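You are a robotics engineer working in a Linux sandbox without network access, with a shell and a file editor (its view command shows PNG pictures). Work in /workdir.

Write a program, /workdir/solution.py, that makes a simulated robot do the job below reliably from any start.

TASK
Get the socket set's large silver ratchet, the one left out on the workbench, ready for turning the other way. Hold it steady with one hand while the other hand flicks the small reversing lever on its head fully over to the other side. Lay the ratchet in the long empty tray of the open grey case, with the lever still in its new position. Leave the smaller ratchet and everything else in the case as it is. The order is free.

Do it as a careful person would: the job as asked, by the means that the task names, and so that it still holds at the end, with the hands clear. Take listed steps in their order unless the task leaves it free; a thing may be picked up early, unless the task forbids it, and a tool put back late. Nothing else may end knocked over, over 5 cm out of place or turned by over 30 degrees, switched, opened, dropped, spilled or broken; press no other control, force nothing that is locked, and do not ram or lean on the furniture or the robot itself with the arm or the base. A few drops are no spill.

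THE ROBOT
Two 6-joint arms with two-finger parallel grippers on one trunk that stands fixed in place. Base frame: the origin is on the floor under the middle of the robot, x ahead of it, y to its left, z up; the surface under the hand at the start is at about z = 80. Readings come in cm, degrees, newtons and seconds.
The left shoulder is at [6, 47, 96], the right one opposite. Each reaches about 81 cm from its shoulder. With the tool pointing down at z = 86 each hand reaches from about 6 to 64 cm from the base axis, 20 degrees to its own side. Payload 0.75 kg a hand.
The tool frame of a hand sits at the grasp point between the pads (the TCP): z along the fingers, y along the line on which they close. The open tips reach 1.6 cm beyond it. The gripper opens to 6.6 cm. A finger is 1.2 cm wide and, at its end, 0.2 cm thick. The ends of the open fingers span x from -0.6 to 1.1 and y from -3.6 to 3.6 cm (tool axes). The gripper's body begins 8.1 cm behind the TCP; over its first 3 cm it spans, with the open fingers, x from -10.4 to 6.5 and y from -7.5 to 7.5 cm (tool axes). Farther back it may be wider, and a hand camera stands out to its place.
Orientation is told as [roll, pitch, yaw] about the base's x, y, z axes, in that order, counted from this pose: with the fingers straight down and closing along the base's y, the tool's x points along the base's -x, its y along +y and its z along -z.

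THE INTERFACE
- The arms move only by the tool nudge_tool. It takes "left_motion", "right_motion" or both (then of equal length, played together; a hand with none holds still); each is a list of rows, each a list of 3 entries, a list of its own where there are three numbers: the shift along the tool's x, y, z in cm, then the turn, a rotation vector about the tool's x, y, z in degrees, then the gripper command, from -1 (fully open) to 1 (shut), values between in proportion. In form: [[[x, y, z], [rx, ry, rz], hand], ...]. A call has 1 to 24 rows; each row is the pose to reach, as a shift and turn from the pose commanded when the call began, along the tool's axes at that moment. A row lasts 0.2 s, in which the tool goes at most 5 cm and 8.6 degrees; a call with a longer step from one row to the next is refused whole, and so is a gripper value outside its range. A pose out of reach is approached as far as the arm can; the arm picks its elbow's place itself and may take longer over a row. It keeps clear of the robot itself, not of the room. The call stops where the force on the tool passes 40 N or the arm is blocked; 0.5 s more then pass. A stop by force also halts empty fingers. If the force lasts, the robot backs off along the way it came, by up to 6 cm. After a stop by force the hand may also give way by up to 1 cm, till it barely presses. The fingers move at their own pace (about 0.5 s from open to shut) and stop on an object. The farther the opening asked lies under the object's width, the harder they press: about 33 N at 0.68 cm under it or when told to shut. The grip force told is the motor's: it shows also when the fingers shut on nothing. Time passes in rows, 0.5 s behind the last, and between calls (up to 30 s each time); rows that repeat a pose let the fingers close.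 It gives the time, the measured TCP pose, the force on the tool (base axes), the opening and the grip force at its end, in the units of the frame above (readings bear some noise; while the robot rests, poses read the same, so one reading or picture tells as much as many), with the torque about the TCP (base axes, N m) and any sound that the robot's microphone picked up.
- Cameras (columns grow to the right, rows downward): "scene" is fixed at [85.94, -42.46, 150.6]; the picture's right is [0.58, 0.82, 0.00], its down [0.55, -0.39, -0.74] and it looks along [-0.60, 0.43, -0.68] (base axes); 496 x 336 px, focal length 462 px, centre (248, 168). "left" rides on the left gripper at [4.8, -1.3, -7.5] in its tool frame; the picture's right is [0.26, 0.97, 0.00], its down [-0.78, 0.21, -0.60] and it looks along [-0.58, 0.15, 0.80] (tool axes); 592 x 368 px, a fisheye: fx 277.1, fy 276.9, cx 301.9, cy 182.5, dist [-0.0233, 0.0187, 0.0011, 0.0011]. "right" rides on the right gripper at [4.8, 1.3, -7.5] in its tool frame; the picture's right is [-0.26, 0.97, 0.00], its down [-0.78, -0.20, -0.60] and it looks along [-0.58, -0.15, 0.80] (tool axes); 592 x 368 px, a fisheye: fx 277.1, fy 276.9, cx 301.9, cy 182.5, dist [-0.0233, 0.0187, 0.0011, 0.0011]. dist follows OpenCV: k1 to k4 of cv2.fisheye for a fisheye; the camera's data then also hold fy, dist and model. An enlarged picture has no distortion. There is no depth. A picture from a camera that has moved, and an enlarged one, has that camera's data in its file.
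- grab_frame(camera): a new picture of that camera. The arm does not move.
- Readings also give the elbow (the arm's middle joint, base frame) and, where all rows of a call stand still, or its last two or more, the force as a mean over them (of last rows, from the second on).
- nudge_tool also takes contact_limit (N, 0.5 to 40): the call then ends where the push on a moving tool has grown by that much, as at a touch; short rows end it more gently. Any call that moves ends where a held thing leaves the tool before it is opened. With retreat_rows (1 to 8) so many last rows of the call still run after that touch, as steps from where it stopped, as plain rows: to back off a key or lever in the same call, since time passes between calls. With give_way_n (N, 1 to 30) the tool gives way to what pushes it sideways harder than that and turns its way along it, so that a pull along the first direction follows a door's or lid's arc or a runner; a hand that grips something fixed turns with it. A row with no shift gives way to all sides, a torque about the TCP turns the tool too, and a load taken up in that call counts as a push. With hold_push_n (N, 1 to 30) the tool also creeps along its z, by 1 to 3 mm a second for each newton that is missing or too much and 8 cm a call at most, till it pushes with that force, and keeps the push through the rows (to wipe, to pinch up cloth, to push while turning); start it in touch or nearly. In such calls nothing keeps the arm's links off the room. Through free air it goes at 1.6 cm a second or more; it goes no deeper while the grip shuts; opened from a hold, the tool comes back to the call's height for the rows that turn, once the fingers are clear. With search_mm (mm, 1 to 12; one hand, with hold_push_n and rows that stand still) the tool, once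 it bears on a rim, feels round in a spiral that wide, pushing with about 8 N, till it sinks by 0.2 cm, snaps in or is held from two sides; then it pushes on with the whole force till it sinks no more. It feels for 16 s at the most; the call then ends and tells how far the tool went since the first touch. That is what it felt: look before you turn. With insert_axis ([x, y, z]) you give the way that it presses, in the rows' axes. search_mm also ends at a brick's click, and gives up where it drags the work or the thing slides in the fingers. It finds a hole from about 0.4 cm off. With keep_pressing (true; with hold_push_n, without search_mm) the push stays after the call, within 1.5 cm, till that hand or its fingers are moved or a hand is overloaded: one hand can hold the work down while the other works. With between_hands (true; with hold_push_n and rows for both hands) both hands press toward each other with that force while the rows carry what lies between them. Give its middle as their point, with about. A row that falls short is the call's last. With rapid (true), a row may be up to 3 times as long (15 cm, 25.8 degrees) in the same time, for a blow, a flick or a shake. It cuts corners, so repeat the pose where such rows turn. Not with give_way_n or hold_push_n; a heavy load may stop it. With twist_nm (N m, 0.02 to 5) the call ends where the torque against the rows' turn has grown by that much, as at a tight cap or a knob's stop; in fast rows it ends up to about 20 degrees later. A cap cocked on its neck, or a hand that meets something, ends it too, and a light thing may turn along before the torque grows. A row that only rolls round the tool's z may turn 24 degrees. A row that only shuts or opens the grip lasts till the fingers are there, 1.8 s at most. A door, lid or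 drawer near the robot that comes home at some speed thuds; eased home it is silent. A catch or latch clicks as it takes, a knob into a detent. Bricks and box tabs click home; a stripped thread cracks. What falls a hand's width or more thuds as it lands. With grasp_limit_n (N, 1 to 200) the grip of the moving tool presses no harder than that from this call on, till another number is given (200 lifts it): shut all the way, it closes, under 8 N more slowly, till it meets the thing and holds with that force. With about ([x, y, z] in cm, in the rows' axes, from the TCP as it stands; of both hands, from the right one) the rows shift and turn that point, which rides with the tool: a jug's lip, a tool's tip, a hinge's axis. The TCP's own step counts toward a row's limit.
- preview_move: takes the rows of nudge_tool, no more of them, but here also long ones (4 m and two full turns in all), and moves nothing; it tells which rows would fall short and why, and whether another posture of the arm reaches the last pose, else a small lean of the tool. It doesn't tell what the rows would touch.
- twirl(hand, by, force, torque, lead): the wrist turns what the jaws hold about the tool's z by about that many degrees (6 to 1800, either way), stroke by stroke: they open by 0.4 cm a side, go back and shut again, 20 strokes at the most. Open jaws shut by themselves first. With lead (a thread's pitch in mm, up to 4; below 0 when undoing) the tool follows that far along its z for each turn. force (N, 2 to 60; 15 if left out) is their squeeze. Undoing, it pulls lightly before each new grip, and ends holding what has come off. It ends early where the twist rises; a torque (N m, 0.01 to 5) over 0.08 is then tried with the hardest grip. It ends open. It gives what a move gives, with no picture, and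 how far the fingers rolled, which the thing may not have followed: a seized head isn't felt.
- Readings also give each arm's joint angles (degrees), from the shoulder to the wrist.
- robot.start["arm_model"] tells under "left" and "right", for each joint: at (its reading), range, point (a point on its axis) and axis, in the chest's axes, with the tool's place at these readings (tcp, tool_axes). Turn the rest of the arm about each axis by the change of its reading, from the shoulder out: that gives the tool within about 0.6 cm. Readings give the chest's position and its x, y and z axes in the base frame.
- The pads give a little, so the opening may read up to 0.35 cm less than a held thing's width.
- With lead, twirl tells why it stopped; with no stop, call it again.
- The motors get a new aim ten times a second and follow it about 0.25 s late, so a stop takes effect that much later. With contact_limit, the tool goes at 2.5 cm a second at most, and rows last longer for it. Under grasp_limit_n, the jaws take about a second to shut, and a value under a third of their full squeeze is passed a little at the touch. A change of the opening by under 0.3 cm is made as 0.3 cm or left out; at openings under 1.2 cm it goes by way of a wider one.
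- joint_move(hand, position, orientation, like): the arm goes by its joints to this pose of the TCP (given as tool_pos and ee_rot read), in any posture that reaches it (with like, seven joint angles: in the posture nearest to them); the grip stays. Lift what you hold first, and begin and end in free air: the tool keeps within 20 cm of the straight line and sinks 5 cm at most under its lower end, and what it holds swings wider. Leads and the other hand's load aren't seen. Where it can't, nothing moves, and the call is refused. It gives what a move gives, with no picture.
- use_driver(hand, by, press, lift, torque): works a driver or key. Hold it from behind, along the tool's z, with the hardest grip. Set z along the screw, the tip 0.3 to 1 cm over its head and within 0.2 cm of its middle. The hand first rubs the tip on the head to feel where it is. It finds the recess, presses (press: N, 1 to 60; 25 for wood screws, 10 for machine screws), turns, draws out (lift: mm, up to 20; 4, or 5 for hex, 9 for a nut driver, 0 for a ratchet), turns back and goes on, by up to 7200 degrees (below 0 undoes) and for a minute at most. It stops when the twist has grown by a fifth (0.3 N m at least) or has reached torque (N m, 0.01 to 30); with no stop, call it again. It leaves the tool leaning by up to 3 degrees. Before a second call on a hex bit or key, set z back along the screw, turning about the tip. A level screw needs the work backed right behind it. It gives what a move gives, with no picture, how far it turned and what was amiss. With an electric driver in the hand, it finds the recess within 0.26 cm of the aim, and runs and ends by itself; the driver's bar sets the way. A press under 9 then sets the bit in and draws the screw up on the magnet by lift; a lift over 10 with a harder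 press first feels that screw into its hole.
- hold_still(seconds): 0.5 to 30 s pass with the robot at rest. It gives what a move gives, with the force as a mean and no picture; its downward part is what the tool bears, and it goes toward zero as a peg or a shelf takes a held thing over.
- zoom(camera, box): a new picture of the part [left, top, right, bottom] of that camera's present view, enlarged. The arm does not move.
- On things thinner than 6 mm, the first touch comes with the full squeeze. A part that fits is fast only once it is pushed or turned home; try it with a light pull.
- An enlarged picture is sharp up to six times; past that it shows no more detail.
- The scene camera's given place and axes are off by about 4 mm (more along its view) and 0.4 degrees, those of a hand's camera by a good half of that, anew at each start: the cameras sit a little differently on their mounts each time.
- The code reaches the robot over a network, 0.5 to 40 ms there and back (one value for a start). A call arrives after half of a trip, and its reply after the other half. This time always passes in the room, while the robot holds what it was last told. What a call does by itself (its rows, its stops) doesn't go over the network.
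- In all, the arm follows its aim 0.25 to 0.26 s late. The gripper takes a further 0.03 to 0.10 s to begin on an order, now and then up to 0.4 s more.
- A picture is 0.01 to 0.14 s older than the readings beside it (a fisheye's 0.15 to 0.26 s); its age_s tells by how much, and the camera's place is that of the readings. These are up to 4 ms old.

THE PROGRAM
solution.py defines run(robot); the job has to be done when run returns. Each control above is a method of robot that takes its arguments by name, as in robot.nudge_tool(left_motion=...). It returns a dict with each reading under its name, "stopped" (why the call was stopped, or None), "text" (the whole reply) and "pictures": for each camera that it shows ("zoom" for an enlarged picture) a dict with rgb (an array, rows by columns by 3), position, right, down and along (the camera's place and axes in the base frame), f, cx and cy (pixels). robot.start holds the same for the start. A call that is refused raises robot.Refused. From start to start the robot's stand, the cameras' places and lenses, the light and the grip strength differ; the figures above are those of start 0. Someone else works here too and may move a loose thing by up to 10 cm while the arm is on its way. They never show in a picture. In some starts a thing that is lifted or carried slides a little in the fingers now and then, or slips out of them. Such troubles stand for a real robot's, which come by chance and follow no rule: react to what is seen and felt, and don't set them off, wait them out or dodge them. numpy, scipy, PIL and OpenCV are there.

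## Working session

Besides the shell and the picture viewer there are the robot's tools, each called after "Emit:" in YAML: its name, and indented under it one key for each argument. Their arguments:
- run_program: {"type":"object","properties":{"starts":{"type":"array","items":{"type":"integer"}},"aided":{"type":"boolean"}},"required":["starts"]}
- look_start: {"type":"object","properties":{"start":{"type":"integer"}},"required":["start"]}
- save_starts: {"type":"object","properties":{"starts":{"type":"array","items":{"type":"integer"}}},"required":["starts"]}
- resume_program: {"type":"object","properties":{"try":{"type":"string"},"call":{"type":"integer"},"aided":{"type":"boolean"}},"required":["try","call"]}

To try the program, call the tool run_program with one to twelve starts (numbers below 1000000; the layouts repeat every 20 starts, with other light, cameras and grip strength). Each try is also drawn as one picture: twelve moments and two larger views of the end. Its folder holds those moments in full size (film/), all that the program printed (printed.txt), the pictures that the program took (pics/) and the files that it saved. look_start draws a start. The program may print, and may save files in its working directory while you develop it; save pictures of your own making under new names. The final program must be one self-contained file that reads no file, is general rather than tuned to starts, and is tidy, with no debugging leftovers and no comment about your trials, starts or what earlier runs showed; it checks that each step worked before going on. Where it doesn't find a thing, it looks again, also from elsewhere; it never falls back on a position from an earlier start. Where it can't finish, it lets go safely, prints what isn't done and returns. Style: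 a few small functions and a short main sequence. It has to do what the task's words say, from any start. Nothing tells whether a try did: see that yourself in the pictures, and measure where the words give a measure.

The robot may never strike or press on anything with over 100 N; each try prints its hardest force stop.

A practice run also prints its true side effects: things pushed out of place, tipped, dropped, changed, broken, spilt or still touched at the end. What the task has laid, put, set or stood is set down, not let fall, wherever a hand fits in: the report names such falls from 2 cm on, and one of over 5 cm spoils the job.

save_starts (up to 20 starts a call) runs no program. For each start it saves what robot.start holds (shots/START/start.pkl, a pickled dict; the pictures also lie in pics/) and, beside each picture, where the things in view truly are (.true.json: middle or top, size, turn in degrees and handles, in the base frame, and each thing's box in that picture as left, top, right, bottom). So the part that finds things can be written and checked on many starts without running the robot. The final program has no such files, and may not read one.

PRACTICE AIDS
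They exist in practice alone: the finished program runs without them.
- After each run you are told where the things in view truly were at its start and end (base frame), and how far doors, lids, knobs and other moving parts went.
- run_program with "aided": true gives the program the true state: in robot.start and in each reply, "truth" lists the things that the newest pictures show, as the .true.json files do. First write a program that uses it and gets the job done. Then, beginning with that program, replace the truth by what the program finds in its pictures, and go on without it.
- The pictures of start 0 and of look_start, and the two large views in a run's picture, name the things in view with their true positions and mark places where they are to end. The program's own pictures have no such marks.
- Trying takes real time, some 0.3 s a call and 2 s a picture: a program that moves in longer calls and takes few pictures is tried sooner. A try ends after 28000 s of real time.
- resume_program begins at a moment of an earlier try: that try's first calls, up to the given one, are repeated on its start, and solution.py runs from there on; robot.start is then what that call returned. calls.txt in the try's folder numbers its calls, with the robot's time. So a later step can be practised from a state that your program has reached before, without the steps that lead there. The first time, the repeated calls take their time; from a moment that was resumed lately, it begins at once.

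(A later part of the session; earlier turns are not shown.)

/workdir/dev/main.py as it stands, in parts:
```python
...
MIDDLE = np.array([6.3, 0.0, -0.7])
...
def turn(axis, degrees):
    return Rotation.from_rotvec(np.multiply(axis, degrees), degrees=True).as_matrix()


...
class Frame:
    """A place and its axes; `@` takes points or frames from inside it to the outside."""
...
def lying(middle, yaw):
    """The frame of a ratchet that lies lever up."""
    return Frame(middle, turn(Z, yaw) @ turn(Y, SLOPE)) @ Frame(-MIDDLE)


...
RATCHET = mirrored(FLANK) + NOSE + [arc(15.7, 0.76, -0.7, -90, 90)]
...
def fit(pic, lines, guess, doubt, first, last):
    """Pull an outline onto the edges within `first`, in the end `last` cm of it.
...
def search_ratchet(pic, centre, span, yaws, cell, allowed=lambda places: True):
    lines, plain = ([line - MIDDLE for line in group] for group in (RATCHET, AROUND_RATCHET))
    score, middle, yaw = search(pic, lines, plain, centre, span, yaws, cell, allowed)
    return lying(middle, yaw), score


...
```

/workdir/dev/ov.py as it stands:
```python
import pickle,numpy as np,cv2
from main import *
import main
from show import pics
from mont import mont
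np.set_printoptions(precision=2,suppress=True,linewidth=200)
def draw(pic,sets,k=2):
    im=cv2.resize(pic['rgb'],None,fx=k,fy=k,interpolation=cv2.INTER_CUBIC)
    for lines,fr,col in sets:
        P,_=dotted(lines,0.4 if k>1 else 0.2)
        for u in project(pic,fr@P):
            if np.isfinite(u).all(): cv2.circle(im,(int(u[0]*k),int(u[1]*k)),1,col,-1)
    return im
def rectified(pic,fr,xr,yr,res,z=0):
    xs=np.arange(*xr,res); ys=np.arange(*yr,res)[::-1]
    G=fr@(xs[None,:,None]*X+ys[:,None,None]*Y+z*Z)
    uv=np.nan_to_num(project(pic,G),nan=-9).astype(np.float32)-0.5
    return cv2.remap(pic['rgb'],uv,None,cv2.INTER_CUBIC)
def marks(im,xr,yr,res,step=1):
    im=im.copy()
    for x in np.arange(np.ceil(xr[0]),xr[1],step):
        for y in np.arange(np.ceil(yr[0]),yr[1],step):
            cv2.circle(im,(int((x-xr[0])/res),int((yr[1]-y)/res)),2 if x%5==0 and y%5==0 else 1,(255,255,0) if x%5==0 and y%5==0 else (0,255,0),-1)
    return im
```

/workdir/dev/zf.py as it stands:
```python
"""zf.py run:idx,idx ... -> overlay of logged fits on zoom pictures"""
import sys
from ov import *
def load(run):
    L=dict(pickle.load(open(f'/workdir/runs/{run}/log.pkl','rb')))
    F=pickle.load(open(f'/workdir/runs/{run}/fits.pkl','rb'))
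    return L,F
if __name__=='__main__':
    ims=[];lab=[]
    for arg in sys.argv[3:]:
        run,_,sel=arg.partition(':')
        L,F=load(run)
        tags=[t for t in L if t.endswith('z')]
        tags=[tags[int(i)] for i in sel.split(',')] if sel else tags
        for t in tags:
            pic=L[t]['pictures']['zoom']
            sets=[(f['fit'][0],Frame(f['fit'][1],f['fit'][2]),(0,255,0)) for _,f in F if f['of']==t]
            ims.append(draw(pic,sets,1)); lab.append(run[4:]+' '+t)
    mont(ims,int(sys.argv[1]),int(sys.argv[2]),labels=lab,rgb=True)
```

View /workdir/pics/m.png

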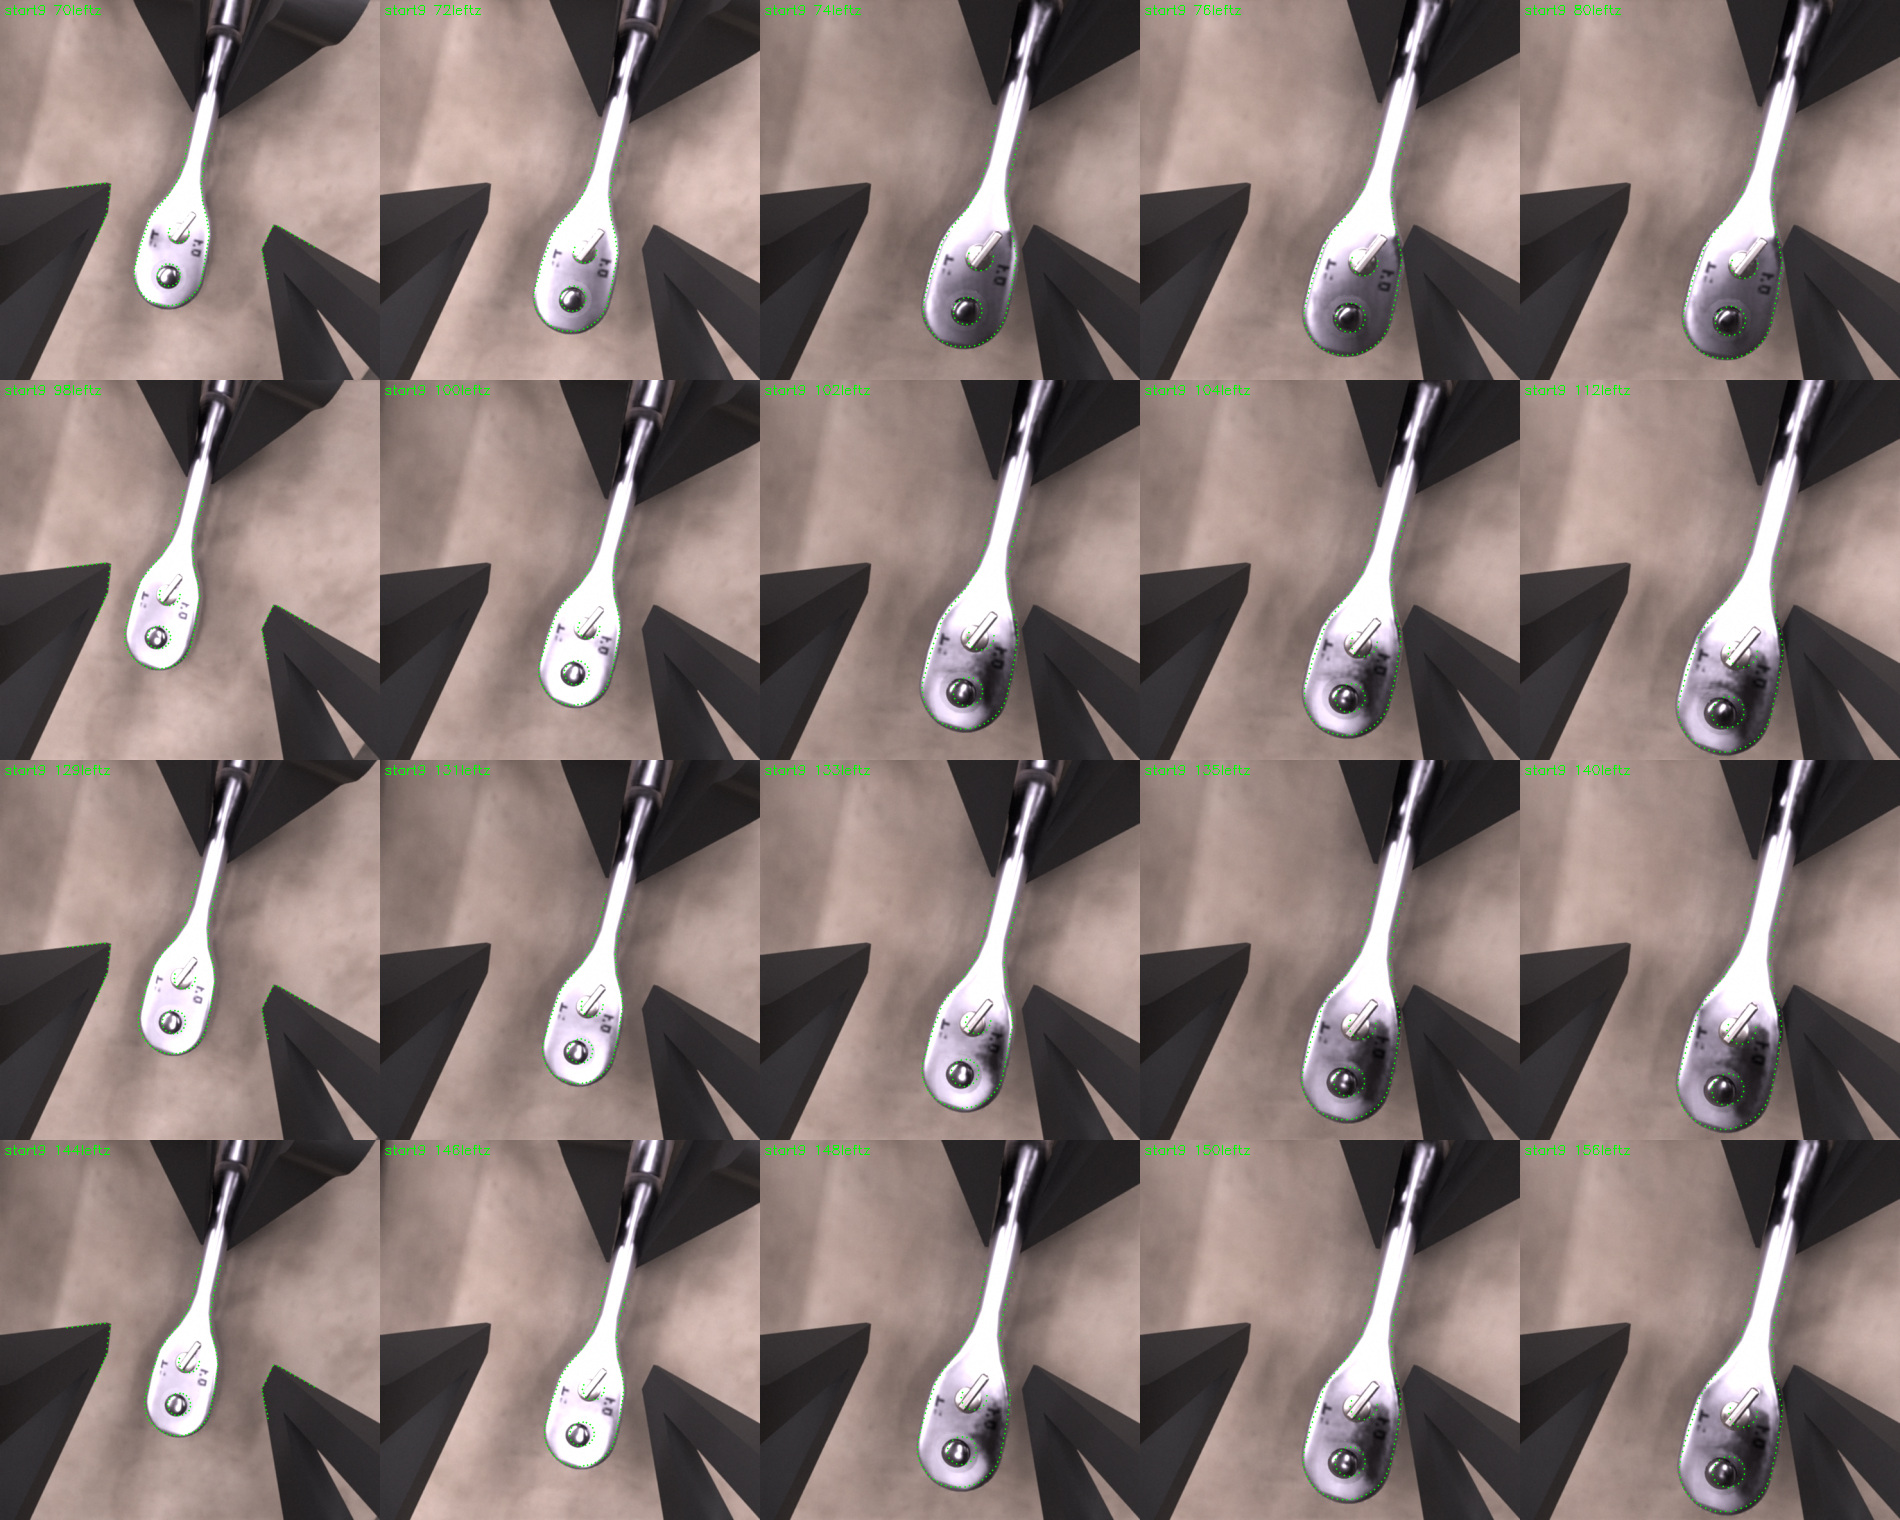

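```bash
cd /workdir/runs; echo 9; awk '$1>=70 && $1<=83' 009_start9/notes.txt | grep -v TRUE | cut -c1-150; echo 6; awk '$1>=82 && $1<=111' 009_start6/notes.txt | grep -v TRUE | cut -c1-150; echo 1;  awk '$1>=68 && $1<=95' 008_start1/notes.txt | grep -v TRUE | cut -c1-150; echo 3; awk '$1>=109 && $1<=135' 009_start3/notes.txt | grep -v TRUE | cut -c1-150
```

```text
9
 70     left at [37.96 -3.12 88.61] miss [0.03 0.11 0.2 ] lag [ 0.34  0.8  -0.66 -0.44  0.28  0.66] F [-13.2, 18.2, -0.8] w 5.41
 71 fit <[37.66 -3.   82.37] yaw -79.4 n [ 0.01 -0.06]> 0.99 
 71 see_head  
 71 lever_angle -24 
 71 fit <[37.91 -3.31 88.56] yaw -79.1 n [ 0.07 -0.37]> 1.00 
 71 see_fingertip [-0.2   2.79  1.72] 
 72     left at [39.26 -3.16 86.99] miss [-0.32 -0.17  0.  ] lag [-0.15  0.93 -0.85  0.06  0.42 -0.33] F [-13.4, 16.7, 0.5] w 5.41
 73 fit <[37.82 -2.87 82.68] yaw -79.7 n [ 0.01 -0.06]> 0.99 
 73 see_head  tip at [ 0.84 -1.42  2.7 ]
 74     left at [39.75 -2.84 85.48] miss [ 0.01  0.03 -0.12] lag [-0.02  0.71  0.31 -0.27 -0.21  0.06] F [1.4, -3.0, 5.9] w 5.41
 75 fit <[37.99 -2.79 82.83] yaw -79.4 n [ 0.01 -0.07]> 1.00 
 75 see_head  tip at [ 0.73 -1.08  1.05]
 76     left at [39.96 -2.9  85.04] miss [ 0.05 -0.12  0.2 ] lag [-0.03  0.62  0.86 -0.38 -0.59  0.5 ] F [0.9, -2.6, 7.4] w 5.41
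 77 fit <[38.18 -2.83 82.95] yaw -79.3 n [ 0.01 -0.07]> 1.00 
 77 see_head  tip at [ 0.81 -1.06  0.48]
 78     left at [39.99 -2.93 85.02] miss [ 0.03 -0.03  0.13] lag [-0.06  0.73  0.9  -0.26 -0.57  0.29] F [0.6, -2.0, 8.6] w 5.41
 79     left at [40.01 -2.93 85.02] miss [0.02 0.   0.15] lag [ 0.01  0.9   0.82 -0.48 -0.54  0.38] F [7.9, -10.5, 12.2] w 5.41
 80     left at [40.02 -2.94 85.02] miss [ 0.01 -0.01  0.15] lag [ 0.02  1.05  0.81 -0.49 -0.58  0.27] F [1.9, -3.2, 11.9] w 5.41
 80 touch left True [40.02 -2.94 85.02] lowest 84.36
 81 fit <[38.25 -2.86 83.01] yaw -79.2 n [ 0.02 -0.07]> 1.00 
 81 see_head  tip at [ 0.85 -1.06  0.41]
 82     left fingers 4.61 4.64 0.8 [39.59 -3.01 84.35] [0.2, -3.9, 5.2]
 83     left fingers 4.21 4.26 1.2 [39.51 -3.06 84.32] [-6.8, 6.4, 1.2]
6
 82 search_ratchet <[44.31  0.74 82.17] yaw -79.2 n [ 0.01 -0.06]> 0.31 
 82 fit <[44.12  0.94 82.03] yaw -78.7 n [ 0.01 -0.08]> 0.99 
 82 grasp <[44.12  0.94 82.03] yaw -78.7 n [ 0.01 -0.08]> 
 83     left fingers 5.4 5.41 0.1 [ 25.75  26.21 100.29] [1.7, -2.2, 0.8]
 84     left at [43.93  1.07 88.53] miss [-0.14 -0.08  0.03] lag [ 0.14  0.83 -0.4  -0.26  0.02  0.26] F [-15.9, 16.5, -1.1] w 5.41
 85 fit <[44.08  0.74 81.62] yaw -82.0 n [ 0.01 -0.07]> 0.98 
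 85 see_head  
 85 lever_angle -30 
 85 fit <[43.72  0.84 88.26] yaw -78.4 n [ 0.07 -0.37]> 1.00 
 85 see_fingertip [-0.28  2.96  1.92] 
 86     left at [46.    0.64 86.38] miss [-0.17 -0.05 -0.08] lag [-0.01  0.78 -0.44 -0.56  0.11  0.24] F [-15.5, 14.8, 0.2] w 5.41
 87 fit <[43.95  0.87 81.35] yaw -82.6 n [ 0.01 -0.07]> 0.98 
 87 see_head  tip at [ 0.75 -0.98  3.21]
 88     left at [46.09  0.76 84.71] miss [ 0.05 -0.04  0.22] lag [-0.07  0.62  0.67  0.05 -0.7  -0.31] F [-0.7, 0.2, 6.1] w 5.41
 89 fit <[43.68  0.87 81.08] yaw -82.6 n [ 0.01 -0.06]> 1.00 
 89 see_head  tip at [ 0.76 -0.59  1.79]
 90     left at [45.79  0.78 83.16] miss [ 0.03 -0.02 -0.16] lag [ 0.18  0.57  0.38 -0.31 -0.19  0.07] F [4.4, -2.9, 4.0] w 5.41
 91 fit <[43.49  0.8  80.82] yaw -82.7 n [ 0.01 -0.06]> 1.00 
 91 see_head  tip at [ 0.75 -0.68  0.51]
 92     left at [45.74  0.84 82.97] miss [-0.05  0.06 -0.04] lag [ 0.17  0.67  0.14 -0.25 -0.12  0.05] F [4.9, -4.8, 5.1] w 5.41
 93     left at [45.7   0.78 82.93] miss [-0.04 -0.06  0.11] lag [ 0.13  0.75  0.16 -0.33 -0.21  0.13] F [1.7, -2.3, 5.0] w 5.41
 94     left at [45.7   0.74 82.92] miss [ 0.   -0.04  0.14] lag [ 0.08  0.92  0.1  -0.26 -0.12 -0.07] F [3.3, -3.0, 5.7] w 5.41
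 95     left at [45.7   0.69 82.77] miss [ 0.   -0.05  0.  ] lag [ 0.05  0.82  0.3  -0.27 -0.26 -0.03] F [2.4, -0.9, 5.9] w 5.41
 96     left at [45.72  0.66 82.76] miss [ 0.02 -0.03  0.14] lag [ 0.06  0.92  0.36 -0.29 -0.32 -0.14] F [-0.8, 2.1, 7.7] w 5.41
 97     left at [45.72  0.62 82.72] miss [ 0.   -0.04  0.11] lag [ 0.04  1.09  0.2  -0.37 -0.11 -0.11] F [3.9, -2.5, 7.1] w 5.41
 97 touch left True [45.72  0.62 82.72] lowest 82.45
 98 fit <[43.35  0.79 80.81] yaw -83.3 n [ 0.01 -0.07]> 0.96 
 98 see_head  tip at [ 0.96 -0.61  0.08]
 99     left fingers 4.61 4.69 1.0 [45.52  0.41 82.72] [-3.9, 4.0, 6.3]
100     left fingers 4.21 4.26 1.8 [45.39  0.35 82.77] [-16.0, 12.7, 6.2]
101     left fingers 3.81 3.96 1.5 [45.32  0.26 82.76] [-4.1, -0.4, 9.1]
102     left fingers 3.41 3.6 3.2 [45.24  0.19 82.78] [-6.5, 0.9, 6.8]
103     left fingers 3.01 3.14 2.8 [45.46  0.18 82.78] [7.4, -15.3, 9.3]
104 !! None [('heard', 'click')]
104     left fingers 2.61 2.81 2.8 [45.56  0.23 82.8 ] [11.0, -19.9, 9.9]
106     left fingers 3.64 3.66 0.0 [45.53  0.13 82.88] [-0.7, 1.1, 1.5]
107     left at [45.31  0.38 83.95] miss [-0.22  0.25 -1.93] lag [ 0.01 -1.72 -0.55 -0.29  0.38  0.27] F [2.1, -0.9, -8.5] w 3.66
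108     left at [45.5   0.11 85.97] miss [-0.03 -0.02  0.09] lag [-0.05 -1.77 -0.22 -0.04 -0.03  0.12] F [-0.6, 0.7, -7.8] w 3.66
109     left fingers 5.4 5.35 0.1 [45.49  0.11 86.06] [5.7, -5.5, -5.8]
110     left at [43.34  1.02 87.38] miss [ 0.   -0.03  0.1 ] lag [ 0.09 -1.65  0.28 -0.19 -0.26 -0.12] F [17.9, -17.3, -3.0] w 5.35
111 fit <[44.18  0.7  80.91] yaw -84.9 n [ 0.01 -0.07]> 0.98 
111 see_head  tip at [-0.14 -3.78  4.57]
111 lever_angle 20 
1
 68     left at [43.45 -0.39 88.91] miss [-0.44 -0.07  0.19] lag [ 0.1   1.06 -0.72 -0.21 -0.1   0.09] F [-15.8, 18.9, -1.4] w 5.39
 69 fit <[44.02 -1.75 82.63] yaw -80.9 n [ 0.01 -0.05]> 0.99 
 69 see_head  
 69 lever_angle -24 
 69 fit <[43.49 -0.64 89.59] yaw -79.9 n [ 0.06 -0.36]> 1.00 
 69 see_fingertip [0.14 2.71 1.06] 
 70     left at [45.61 -1.79 86.41] miss [-0.23 -0.05 -0.11] lag [-0.09  0.98 -0.73 -0.16  0.02 -0.24] F [-20.0, 20.0, -0.7] w 5.39
 71 fit <[43.83 -1.68 83.05] yaw -81.4 n [ 0.01 -0.06]> 1.00 
 71 see_head  tip at [ 0.77 -0.96  2.48]
 72     left at [45.56 -1.67 85.04] miss [-0.09  0.01 -0.2 ] lag [-0.1   0.64  0.54 -0.27 -0.5  -0.02] F [4.3, -6.4, 5.7] w 5.39
 73 fit <[43.82 -1.66 83.19] yaw -81.3 n [ 0.01 -0.06]> 1.00 
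 73 see_head  tip at [ 0.71 -0.99  0.97]
 74     left at [45.65 -1.65 84.49] miss [0.01 0.01 0.01] lag [-0.07  0.51  0.83 -0.3  -0.83  0.07] F [4.6, -5.9, 4.8] w 5.39
 75 fit <[43.86 -1.62 83.26] yaw -81.3 n [ 0.01 -0.07]> 1.00 
 75 see_head  tip at [ 0.79 -0.95  0.36]
 76     left at [45.65 -1.65 84.44] miss [0.  0.  0.1] lag [-0.06  0.67  0.71 -0.34 -0.76  0.  ] F [6.2, -7.0, 6.5] w 5.39
 77     left at [45.68 -1.66 84.42] miss [ 0.03 -0.01  0.13] lag [-0.01  0.71  0.86 -0.46 -0.92 -0.02] F [6.4, -7.6, 7.5] w 5.42
 78     left at [45.7  -1.69 84.41] miss [ 0.02 -0.03  0.14] lag [ 0.01  0.77  0.99 -0.51 -1.03 -0.03] F [4.5, -4.1, 8.1] w 5.42
 78 touch left True [45.7  -1.69 84.41] lowest 83.94
 79 fit <[43.85 -1.62 83.28] yaw -81.3 n [ 0.01 -0.07]> 1.00 
 79 see_head  tip at [ 0.86 -0.89  0.27]
 80     left fingers 4.62 4.7 1.6 [45.57 -1.88 84.38] [11.3, -12.5, 11.4]
 81     left fingers 4.22 4.26 1.1 [45.44 -1.96 84.4 ] [0.5, -2.1, 6.9]
 82     left fingers 3.82 3.92 1.5 [45.31 -2.02 84.39] [-1.9, -3.0, 7.7]
 83     left fingers 3.42 3.48 1.8 [45.44 -1.85 84.45] [-12.0, 8.1, 4.1]
 84     left fingers 3.02 3.1 2.6 [45.38 -1.91 84.43] [-3.4, -3.5, 7.9]
 85     left fingers 2.62 2.73 3.1 [45.33 -1.98 84.42] [-1.5, -5.4, 8.8]
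 86     left fingers 2.22 2.35 3.1 [45.3  -2.03 84.43] [3.5, -13.4, 10.4]
 87     left fingers 1.82 2.03 4.5 [45.28 -2.05 84.45] [-11.4, 1.5, 6.2]
 88 !! None [('heard', 'click')]
 88     left fingers 1.42 1.54 3.4 [45.58 -1.79 84.48] [-21.1, 12.0, 4.1]
 90     left fingers 2.45 2.46 0.0 [45.66 -1.71 84.53] [-12.2, 11.3, -0.1]
 91     left at [45.5  -1.58 85.92] miss [-0.16  0.13 -1.61] lag [ 0.14 -1.63 -0.68 -0.39  0.22  0.44] F [-2.3, 1.9, -9.2] w 2.46
 92     left at [45.82 -1.83 87.96] miss [ 0.16 -0.12  0.43] lag [ 0.17 -1.58 -0.06 -0.37  0.03  0.41] F [21.7, -23.5, -1.9] w 2.46
 93     left fingers 5.4 5.37 0.2 [45.86 -1.75 88.02] [14.2, -14.7, -3.1]
 94     left at [43.87 -1.18 89.23] miss [ 0.05  0.19 -0.52] lag [ 0.33 -1.31 -0.45 -0.48  0.34  0.52] F [19.4, -20.2, -1.1] w 5.37
 95 fit <[44.41 -1.97 83.3 ] yaw -82.6 n [ 0.01 -0.07]> 0.98 
 95 see_head  tip at [-0.59 -3.14  4.96]
 95 lever_angle 22 
3
109     left fingers 5.4 5.41 0.1 [ 25.72  26.14 100.84] [-0.9, 3.0, -5.9]
110     left at [33.47 -2.29 88.45] miss [-0.09  0.15  0.02] lag [-0.01  0.68 -0.62  0.43  0.   -0.08] F [-10.6, 17.3, -0.5] w 5.41
111 fit <[34.3  -2.33 81.91] yaw -83.3 n [ 0.01 -0.05]> 0.91 
111 see_head  
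111 lever_angle -32 
111 fit <[33.62 -2.31 88.71] yaw -80.6 n [ 0.07 -0.36]> 1.00 
111 see_fingertip [-0.21  2.56  1.38] 
112     left at [35.82 -2.72 86.17] miss [-0.18 -0.11 -0.05] lag [-0.2   0.5  -0.33  0.41 -0.04 -0.42] F [-12.3, 17.6, -0.2] w 5.41
113 fit <[34.17 -2.09 81.99] yaw -83.7 n [ 0.01 -0.06]> 1.00 
113 see_head  tip at [ 0.98 -1.    2.9 ]
114     left at [35.92 -2.6  85.04] miss [ 0.05 -0.22  0.44] lag [-0.3   0.66  0.5   0.58 -0.35 -0.47] F [2.5, -5.2, 5.0] w 5.41
115 fit <[34.14 -2.06 81.97] yaw -83.8 n [ 0.01 -0.06]> 1.00 
115 see_head  tip at [ 0.94 -0.84  1.76]
116     left at [35.92 -2.41 83.74] miss [ 0.08 -0.05  0.06] lag [-0.3   0.7   0.5   0.66 -0.1  -0.33] F [2.2, -5.1, 5.3] w 5.41
117 fit <[34.09 -2.07 81.98] yaw -83.7 n [ 0.01 -0.07]> 1.00 
117 see_head  tip at [ 0.83 -0.77  0.45]
118     left at [35.95 -2.36 83.44] miss [ 0.03  0.05 -0.15] lag [-0.24  0.55  0.5   0.61 -0.08 -0.3 ] F [1.5, -3.1, 4.5] w 5.41
119     left at [35.98 -2.37 83.39] miss [ 0.03 -0.01  0.1 ] lag [-0.21  0.66  0.5   0.58 -0.08 -0.37] F [3.6, -4.0, 6.1] w 5.41
120     left at [36.02 -2.4  83.36] miss [ 0.04 -0.03  0.12] lag [-0.15  0.75  0.52  0.38 -0.06 -0.38] F [6.1, -8.1, 9.3] w 5.41
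121     left at [36.02 -2.4  83.35] miss [0.   0.   0.14] lag [-0.15  0.93  0.45  0.37 -0.08 -0.47] F [3.1, -3.8, 8.6] w 5.41
121 touch left True [36.02 -2.4  83.35] lowest 83.08
122 fit <[34.07 -2.1  81.97] yaw -83.7 n [ 0.01 -0.07]> 0.97 
122 see_head  tip at [ 0.85 -0.65  0.09]
123     left fingers 4.61 4.63 0.3 [35.87 -2.49 83.37] [-5.3, 4.3, 5.5]
124     left fingers 4.21 4.26 1.3 [35.74 -2.53 83.36] [-8.9, 9.4, 6.3]
125     left fingers 3.81 3.9 1.3 [35.66 -2.61 83.35] [-8.7, 7.9, 7.0]
126     left fingers 3.41 3.46 1.7 [35.63 -2.65 83.37] [-9.0, 5.0, 7.6]
127 !! None [('heard', 'click')]
127     left fingers 3.01 3.12 1.8 [35.79 -2.6  83.4 ] [-1.9, -3.3, 8.5]
129     left fingers 4.04 4.06 0.1 [35.85 -2.56 83.38] [-6.2, 8.2, 2.0]
130     left at [35.63 -2.33 84.62] miss [-0.22  0.23 -1.76] lag [-0.02 -1.87 -0.14  0.19 -0.16  0.17] F [-1.9, 2.9, -9.2] w 4.06
131     left at [35.85 -2.61 86.58] miss [ 0.   -0.05  0.2 ] lag [-0.08 -1.77  0.63  0.37 -0.41 -0.24] F [14.2, -19.3, -3.4] w 4.06
132     left fingers 5.4 5.36 0.0 [35.88 -2.62 86.57] [12.9, -19.8, -2.9]
133     left at [34.17 -1.84 88.51] miss [0.11 0.02 0.07] lag [ 0.13 -1.49  0.11 -0.07  0.47  0.1 ] F [10.4, -14.7, -4.6] w 5.36
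134 fit <[34.27 -2.05 81.93] yaw -84.7 n [ 0.01 -0.07]> 0.98 
134 see_head  tip at [-0.22 -2.65  5.21]
134 lever_angle 22 
135     left at [33.92 -1.61 91.54] miss [-0.25  0.23 -0.46] lag [ 0.09 -1.59 -0.67 -0.17  0.28  0.13] F [-1.7, 3.3, -8.3] w 5.36
```

```bash
cd /workdir/dev; cat > data.py <<'E'
from zf import *
import glob
def toolof(r,side): return Frame(r[side+'_tool_pos'],Rotation.from_euler('xyz',r[side+'_ee_rot'],degrees=True).as_matrix()@turn(Y,180))
def shots(run):
    """all hand pictures: dict(tag,side,pic,tool,width,truth,fits)"""
    log=pickle.load(open(f'/workdir/runs/{run}/log.pkl','rb')); F=pickle.load(open(f'/workdir/runs/{run}/fits.pkl','rb'))
    out=[];last=None;T={}
    for tag,r in log:
        if 'left_tool_pos' in r: last=r
        for t in r.get('truth') or []: T={**T,t['name']:t}
        side='left' if 'left' in tag else 'right' if 'right' in tag else None
        if side:
            out.append(dict(tag=tag,side=side,pic=list(r['pictures'].values())[0],tool=toolof(last,side),width=last[side+'_gripper_width'],T=T,
                fits=[(f['fit'][0],Frame(f['fit'][1],f['fit'][2])) for _,f in F if f['of']==tag]))
    return out
def true_ratchet(T):
    l=T['large ratchet reversing lever']; z=np.array(l['axis'],float); z/=np.linalg.norm(z)
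    x=turn(Z,T['large ratchet']['yaw'])@X; x[2]=-(x[:2]@z[:2])/z[2]; x/=np.linalg.norm(x)
    return Frame(l['pivot'],np.c_[x,np.cross(z,x),z])
E
cat > c2.py <<'E'
from data import *
import time
REF={'009_start6':[-2.3,-0.4,0.2],'009_start3':[1.2,-3.6,-0.5],'008_start1':[-1.3,0.9,-2.8],'008_start2':[1.1,-1.5,-1.9],'009_start0':[-1,-5.2,-1.2],'009_start4':[0.8,-3.5,-2.3],'009_start5':[0.8,3.6,3.4],'009_start7':[2,4.3,6.6],'009_start8':[0.4,6.5,6.6],'009_start9':[0.7,-0.4,1.6]}
for run,ref in REF.items():
    S=[s for s in shots(run) if s['side']=='right'][:3]
    w=S[0]['tool'].axes@ref; o='%s ref %s'%(run,w[:2].round(1))
    for doubt in ([0.5,0.5,0.4,0.5,2,3],[1,1,1,0.5,5,4]):
        P=[]
        for s in S:
            g=s['fits'][0][1]; g=lying(g@MIDDLE,g.yaw)
            best=max((search_ratchet(s['pic'],g@MIDDLE+dz*Z,2.5,g.yaw+np.arange(-4,5,2),0.12) for dz in np.arange(-1.5,1.6,0.5)),key=lambda m:m[1])
            f,sh=fit(s['pic'],RATCHET,best[0],doubt,0.6,0.15); P.append(f)
        for pt in ([3,0,-0.7],):
            d=P[2]@pt-P[0]@pt; t=S[2]['tool'].pos-S[0]['tool'].pos
            o+=' | %s z %s pitch %s'%(np.degrees(np.cross(d,t)/(t@t))[:2].round(1),np.round([(p@MIDDLE)[2] for p in P],1),np.round([np.degrees(np.arcsin(-p.axes[2,0]))-3.3 for p in P],0))
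    print(o)
E
python c2.py
```

```text
009_start6 ref [ 0.1 -1.9] | [ 0.1 -2.8] z [81.6 80.9 81.3] pitch [0. 0. 0.] | [-0.1 -3. ] z [81.2 80.3 81.1] pitch [0. 2. 0.]
009_start3 ref [-3.7 -0.1] | [-5.1 -2.3] z [81.  81.2 80.3] pitch [ 0. -0.  0.] | [-4.9 -2.2] z [80.7 80.7 80.2] pitch [0. 0. 1.]
008_start1 ref [ 1.5 -2.2] | [ 1.3 -3.3] z [81.6 81.4 81.2] pitch [0. 0. 0.] | [ 1.7 -3.1] z [81.2 81.2 81.2] pitch [1. 1. 1.]
008_start2 ref [-1.5 -0.3] | [-4.5 -2. ] z [81.5 81.3 80.3] pitch [0. 0. 1.] | [-3.9 -1.9] z [81.  80.9 80.1] pitch [1. 1. 2.]
009_start0 ref [-4.7 -2.7] | [-5.5 -3.7] z [80.5 80.5 80.1] pitch [-0. -0.  0.] | [-5.9 -3.9] z [80.1 80.1 79.7] pitch [0. 0. 2.]
009_start4 ref [-3.3 -1.3] | [-5.3 -2.8] z [81.5 81.3 80.3] pitch [0. 0. 1.] | [-4.6 -2.7] z [81.1 81.  80.1] pitch [1. 1. 2.]
009_start5 ref [2.9 3.2] | [2.9 3.8] z [81.7 81.8 81.3] pitch [0. 0. 0.] | [3.1 4. ] z [81.5 81.6 81.3] pitch [1. 2. 1.]
009_start7 ref [2.9 5.9] | [-1.3  6.2] z [81.7 82.3 80.8] pitch [0. 0. 1.] | [-1.2  6.2] z [81.6 82.  80.6] pitch [1. 1. 2.]
009_start8 ref [5.4 5.1] | [4.2 5.7] z [82.2 82.3 81.3] pitch [0. 0. 0.] | [4.7 5.9] z [81.8 81.9 81.3] pitch [2. 2. 1.]
009_start9 ref [-0.7  1.3] | [-2.7  0.2] z [81.  81.3 80.4] pitch [0. 0. 0.] | [-2.8  0.2] z [80.8 80.8 80.2] pitch [1. 0. 1.]
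```

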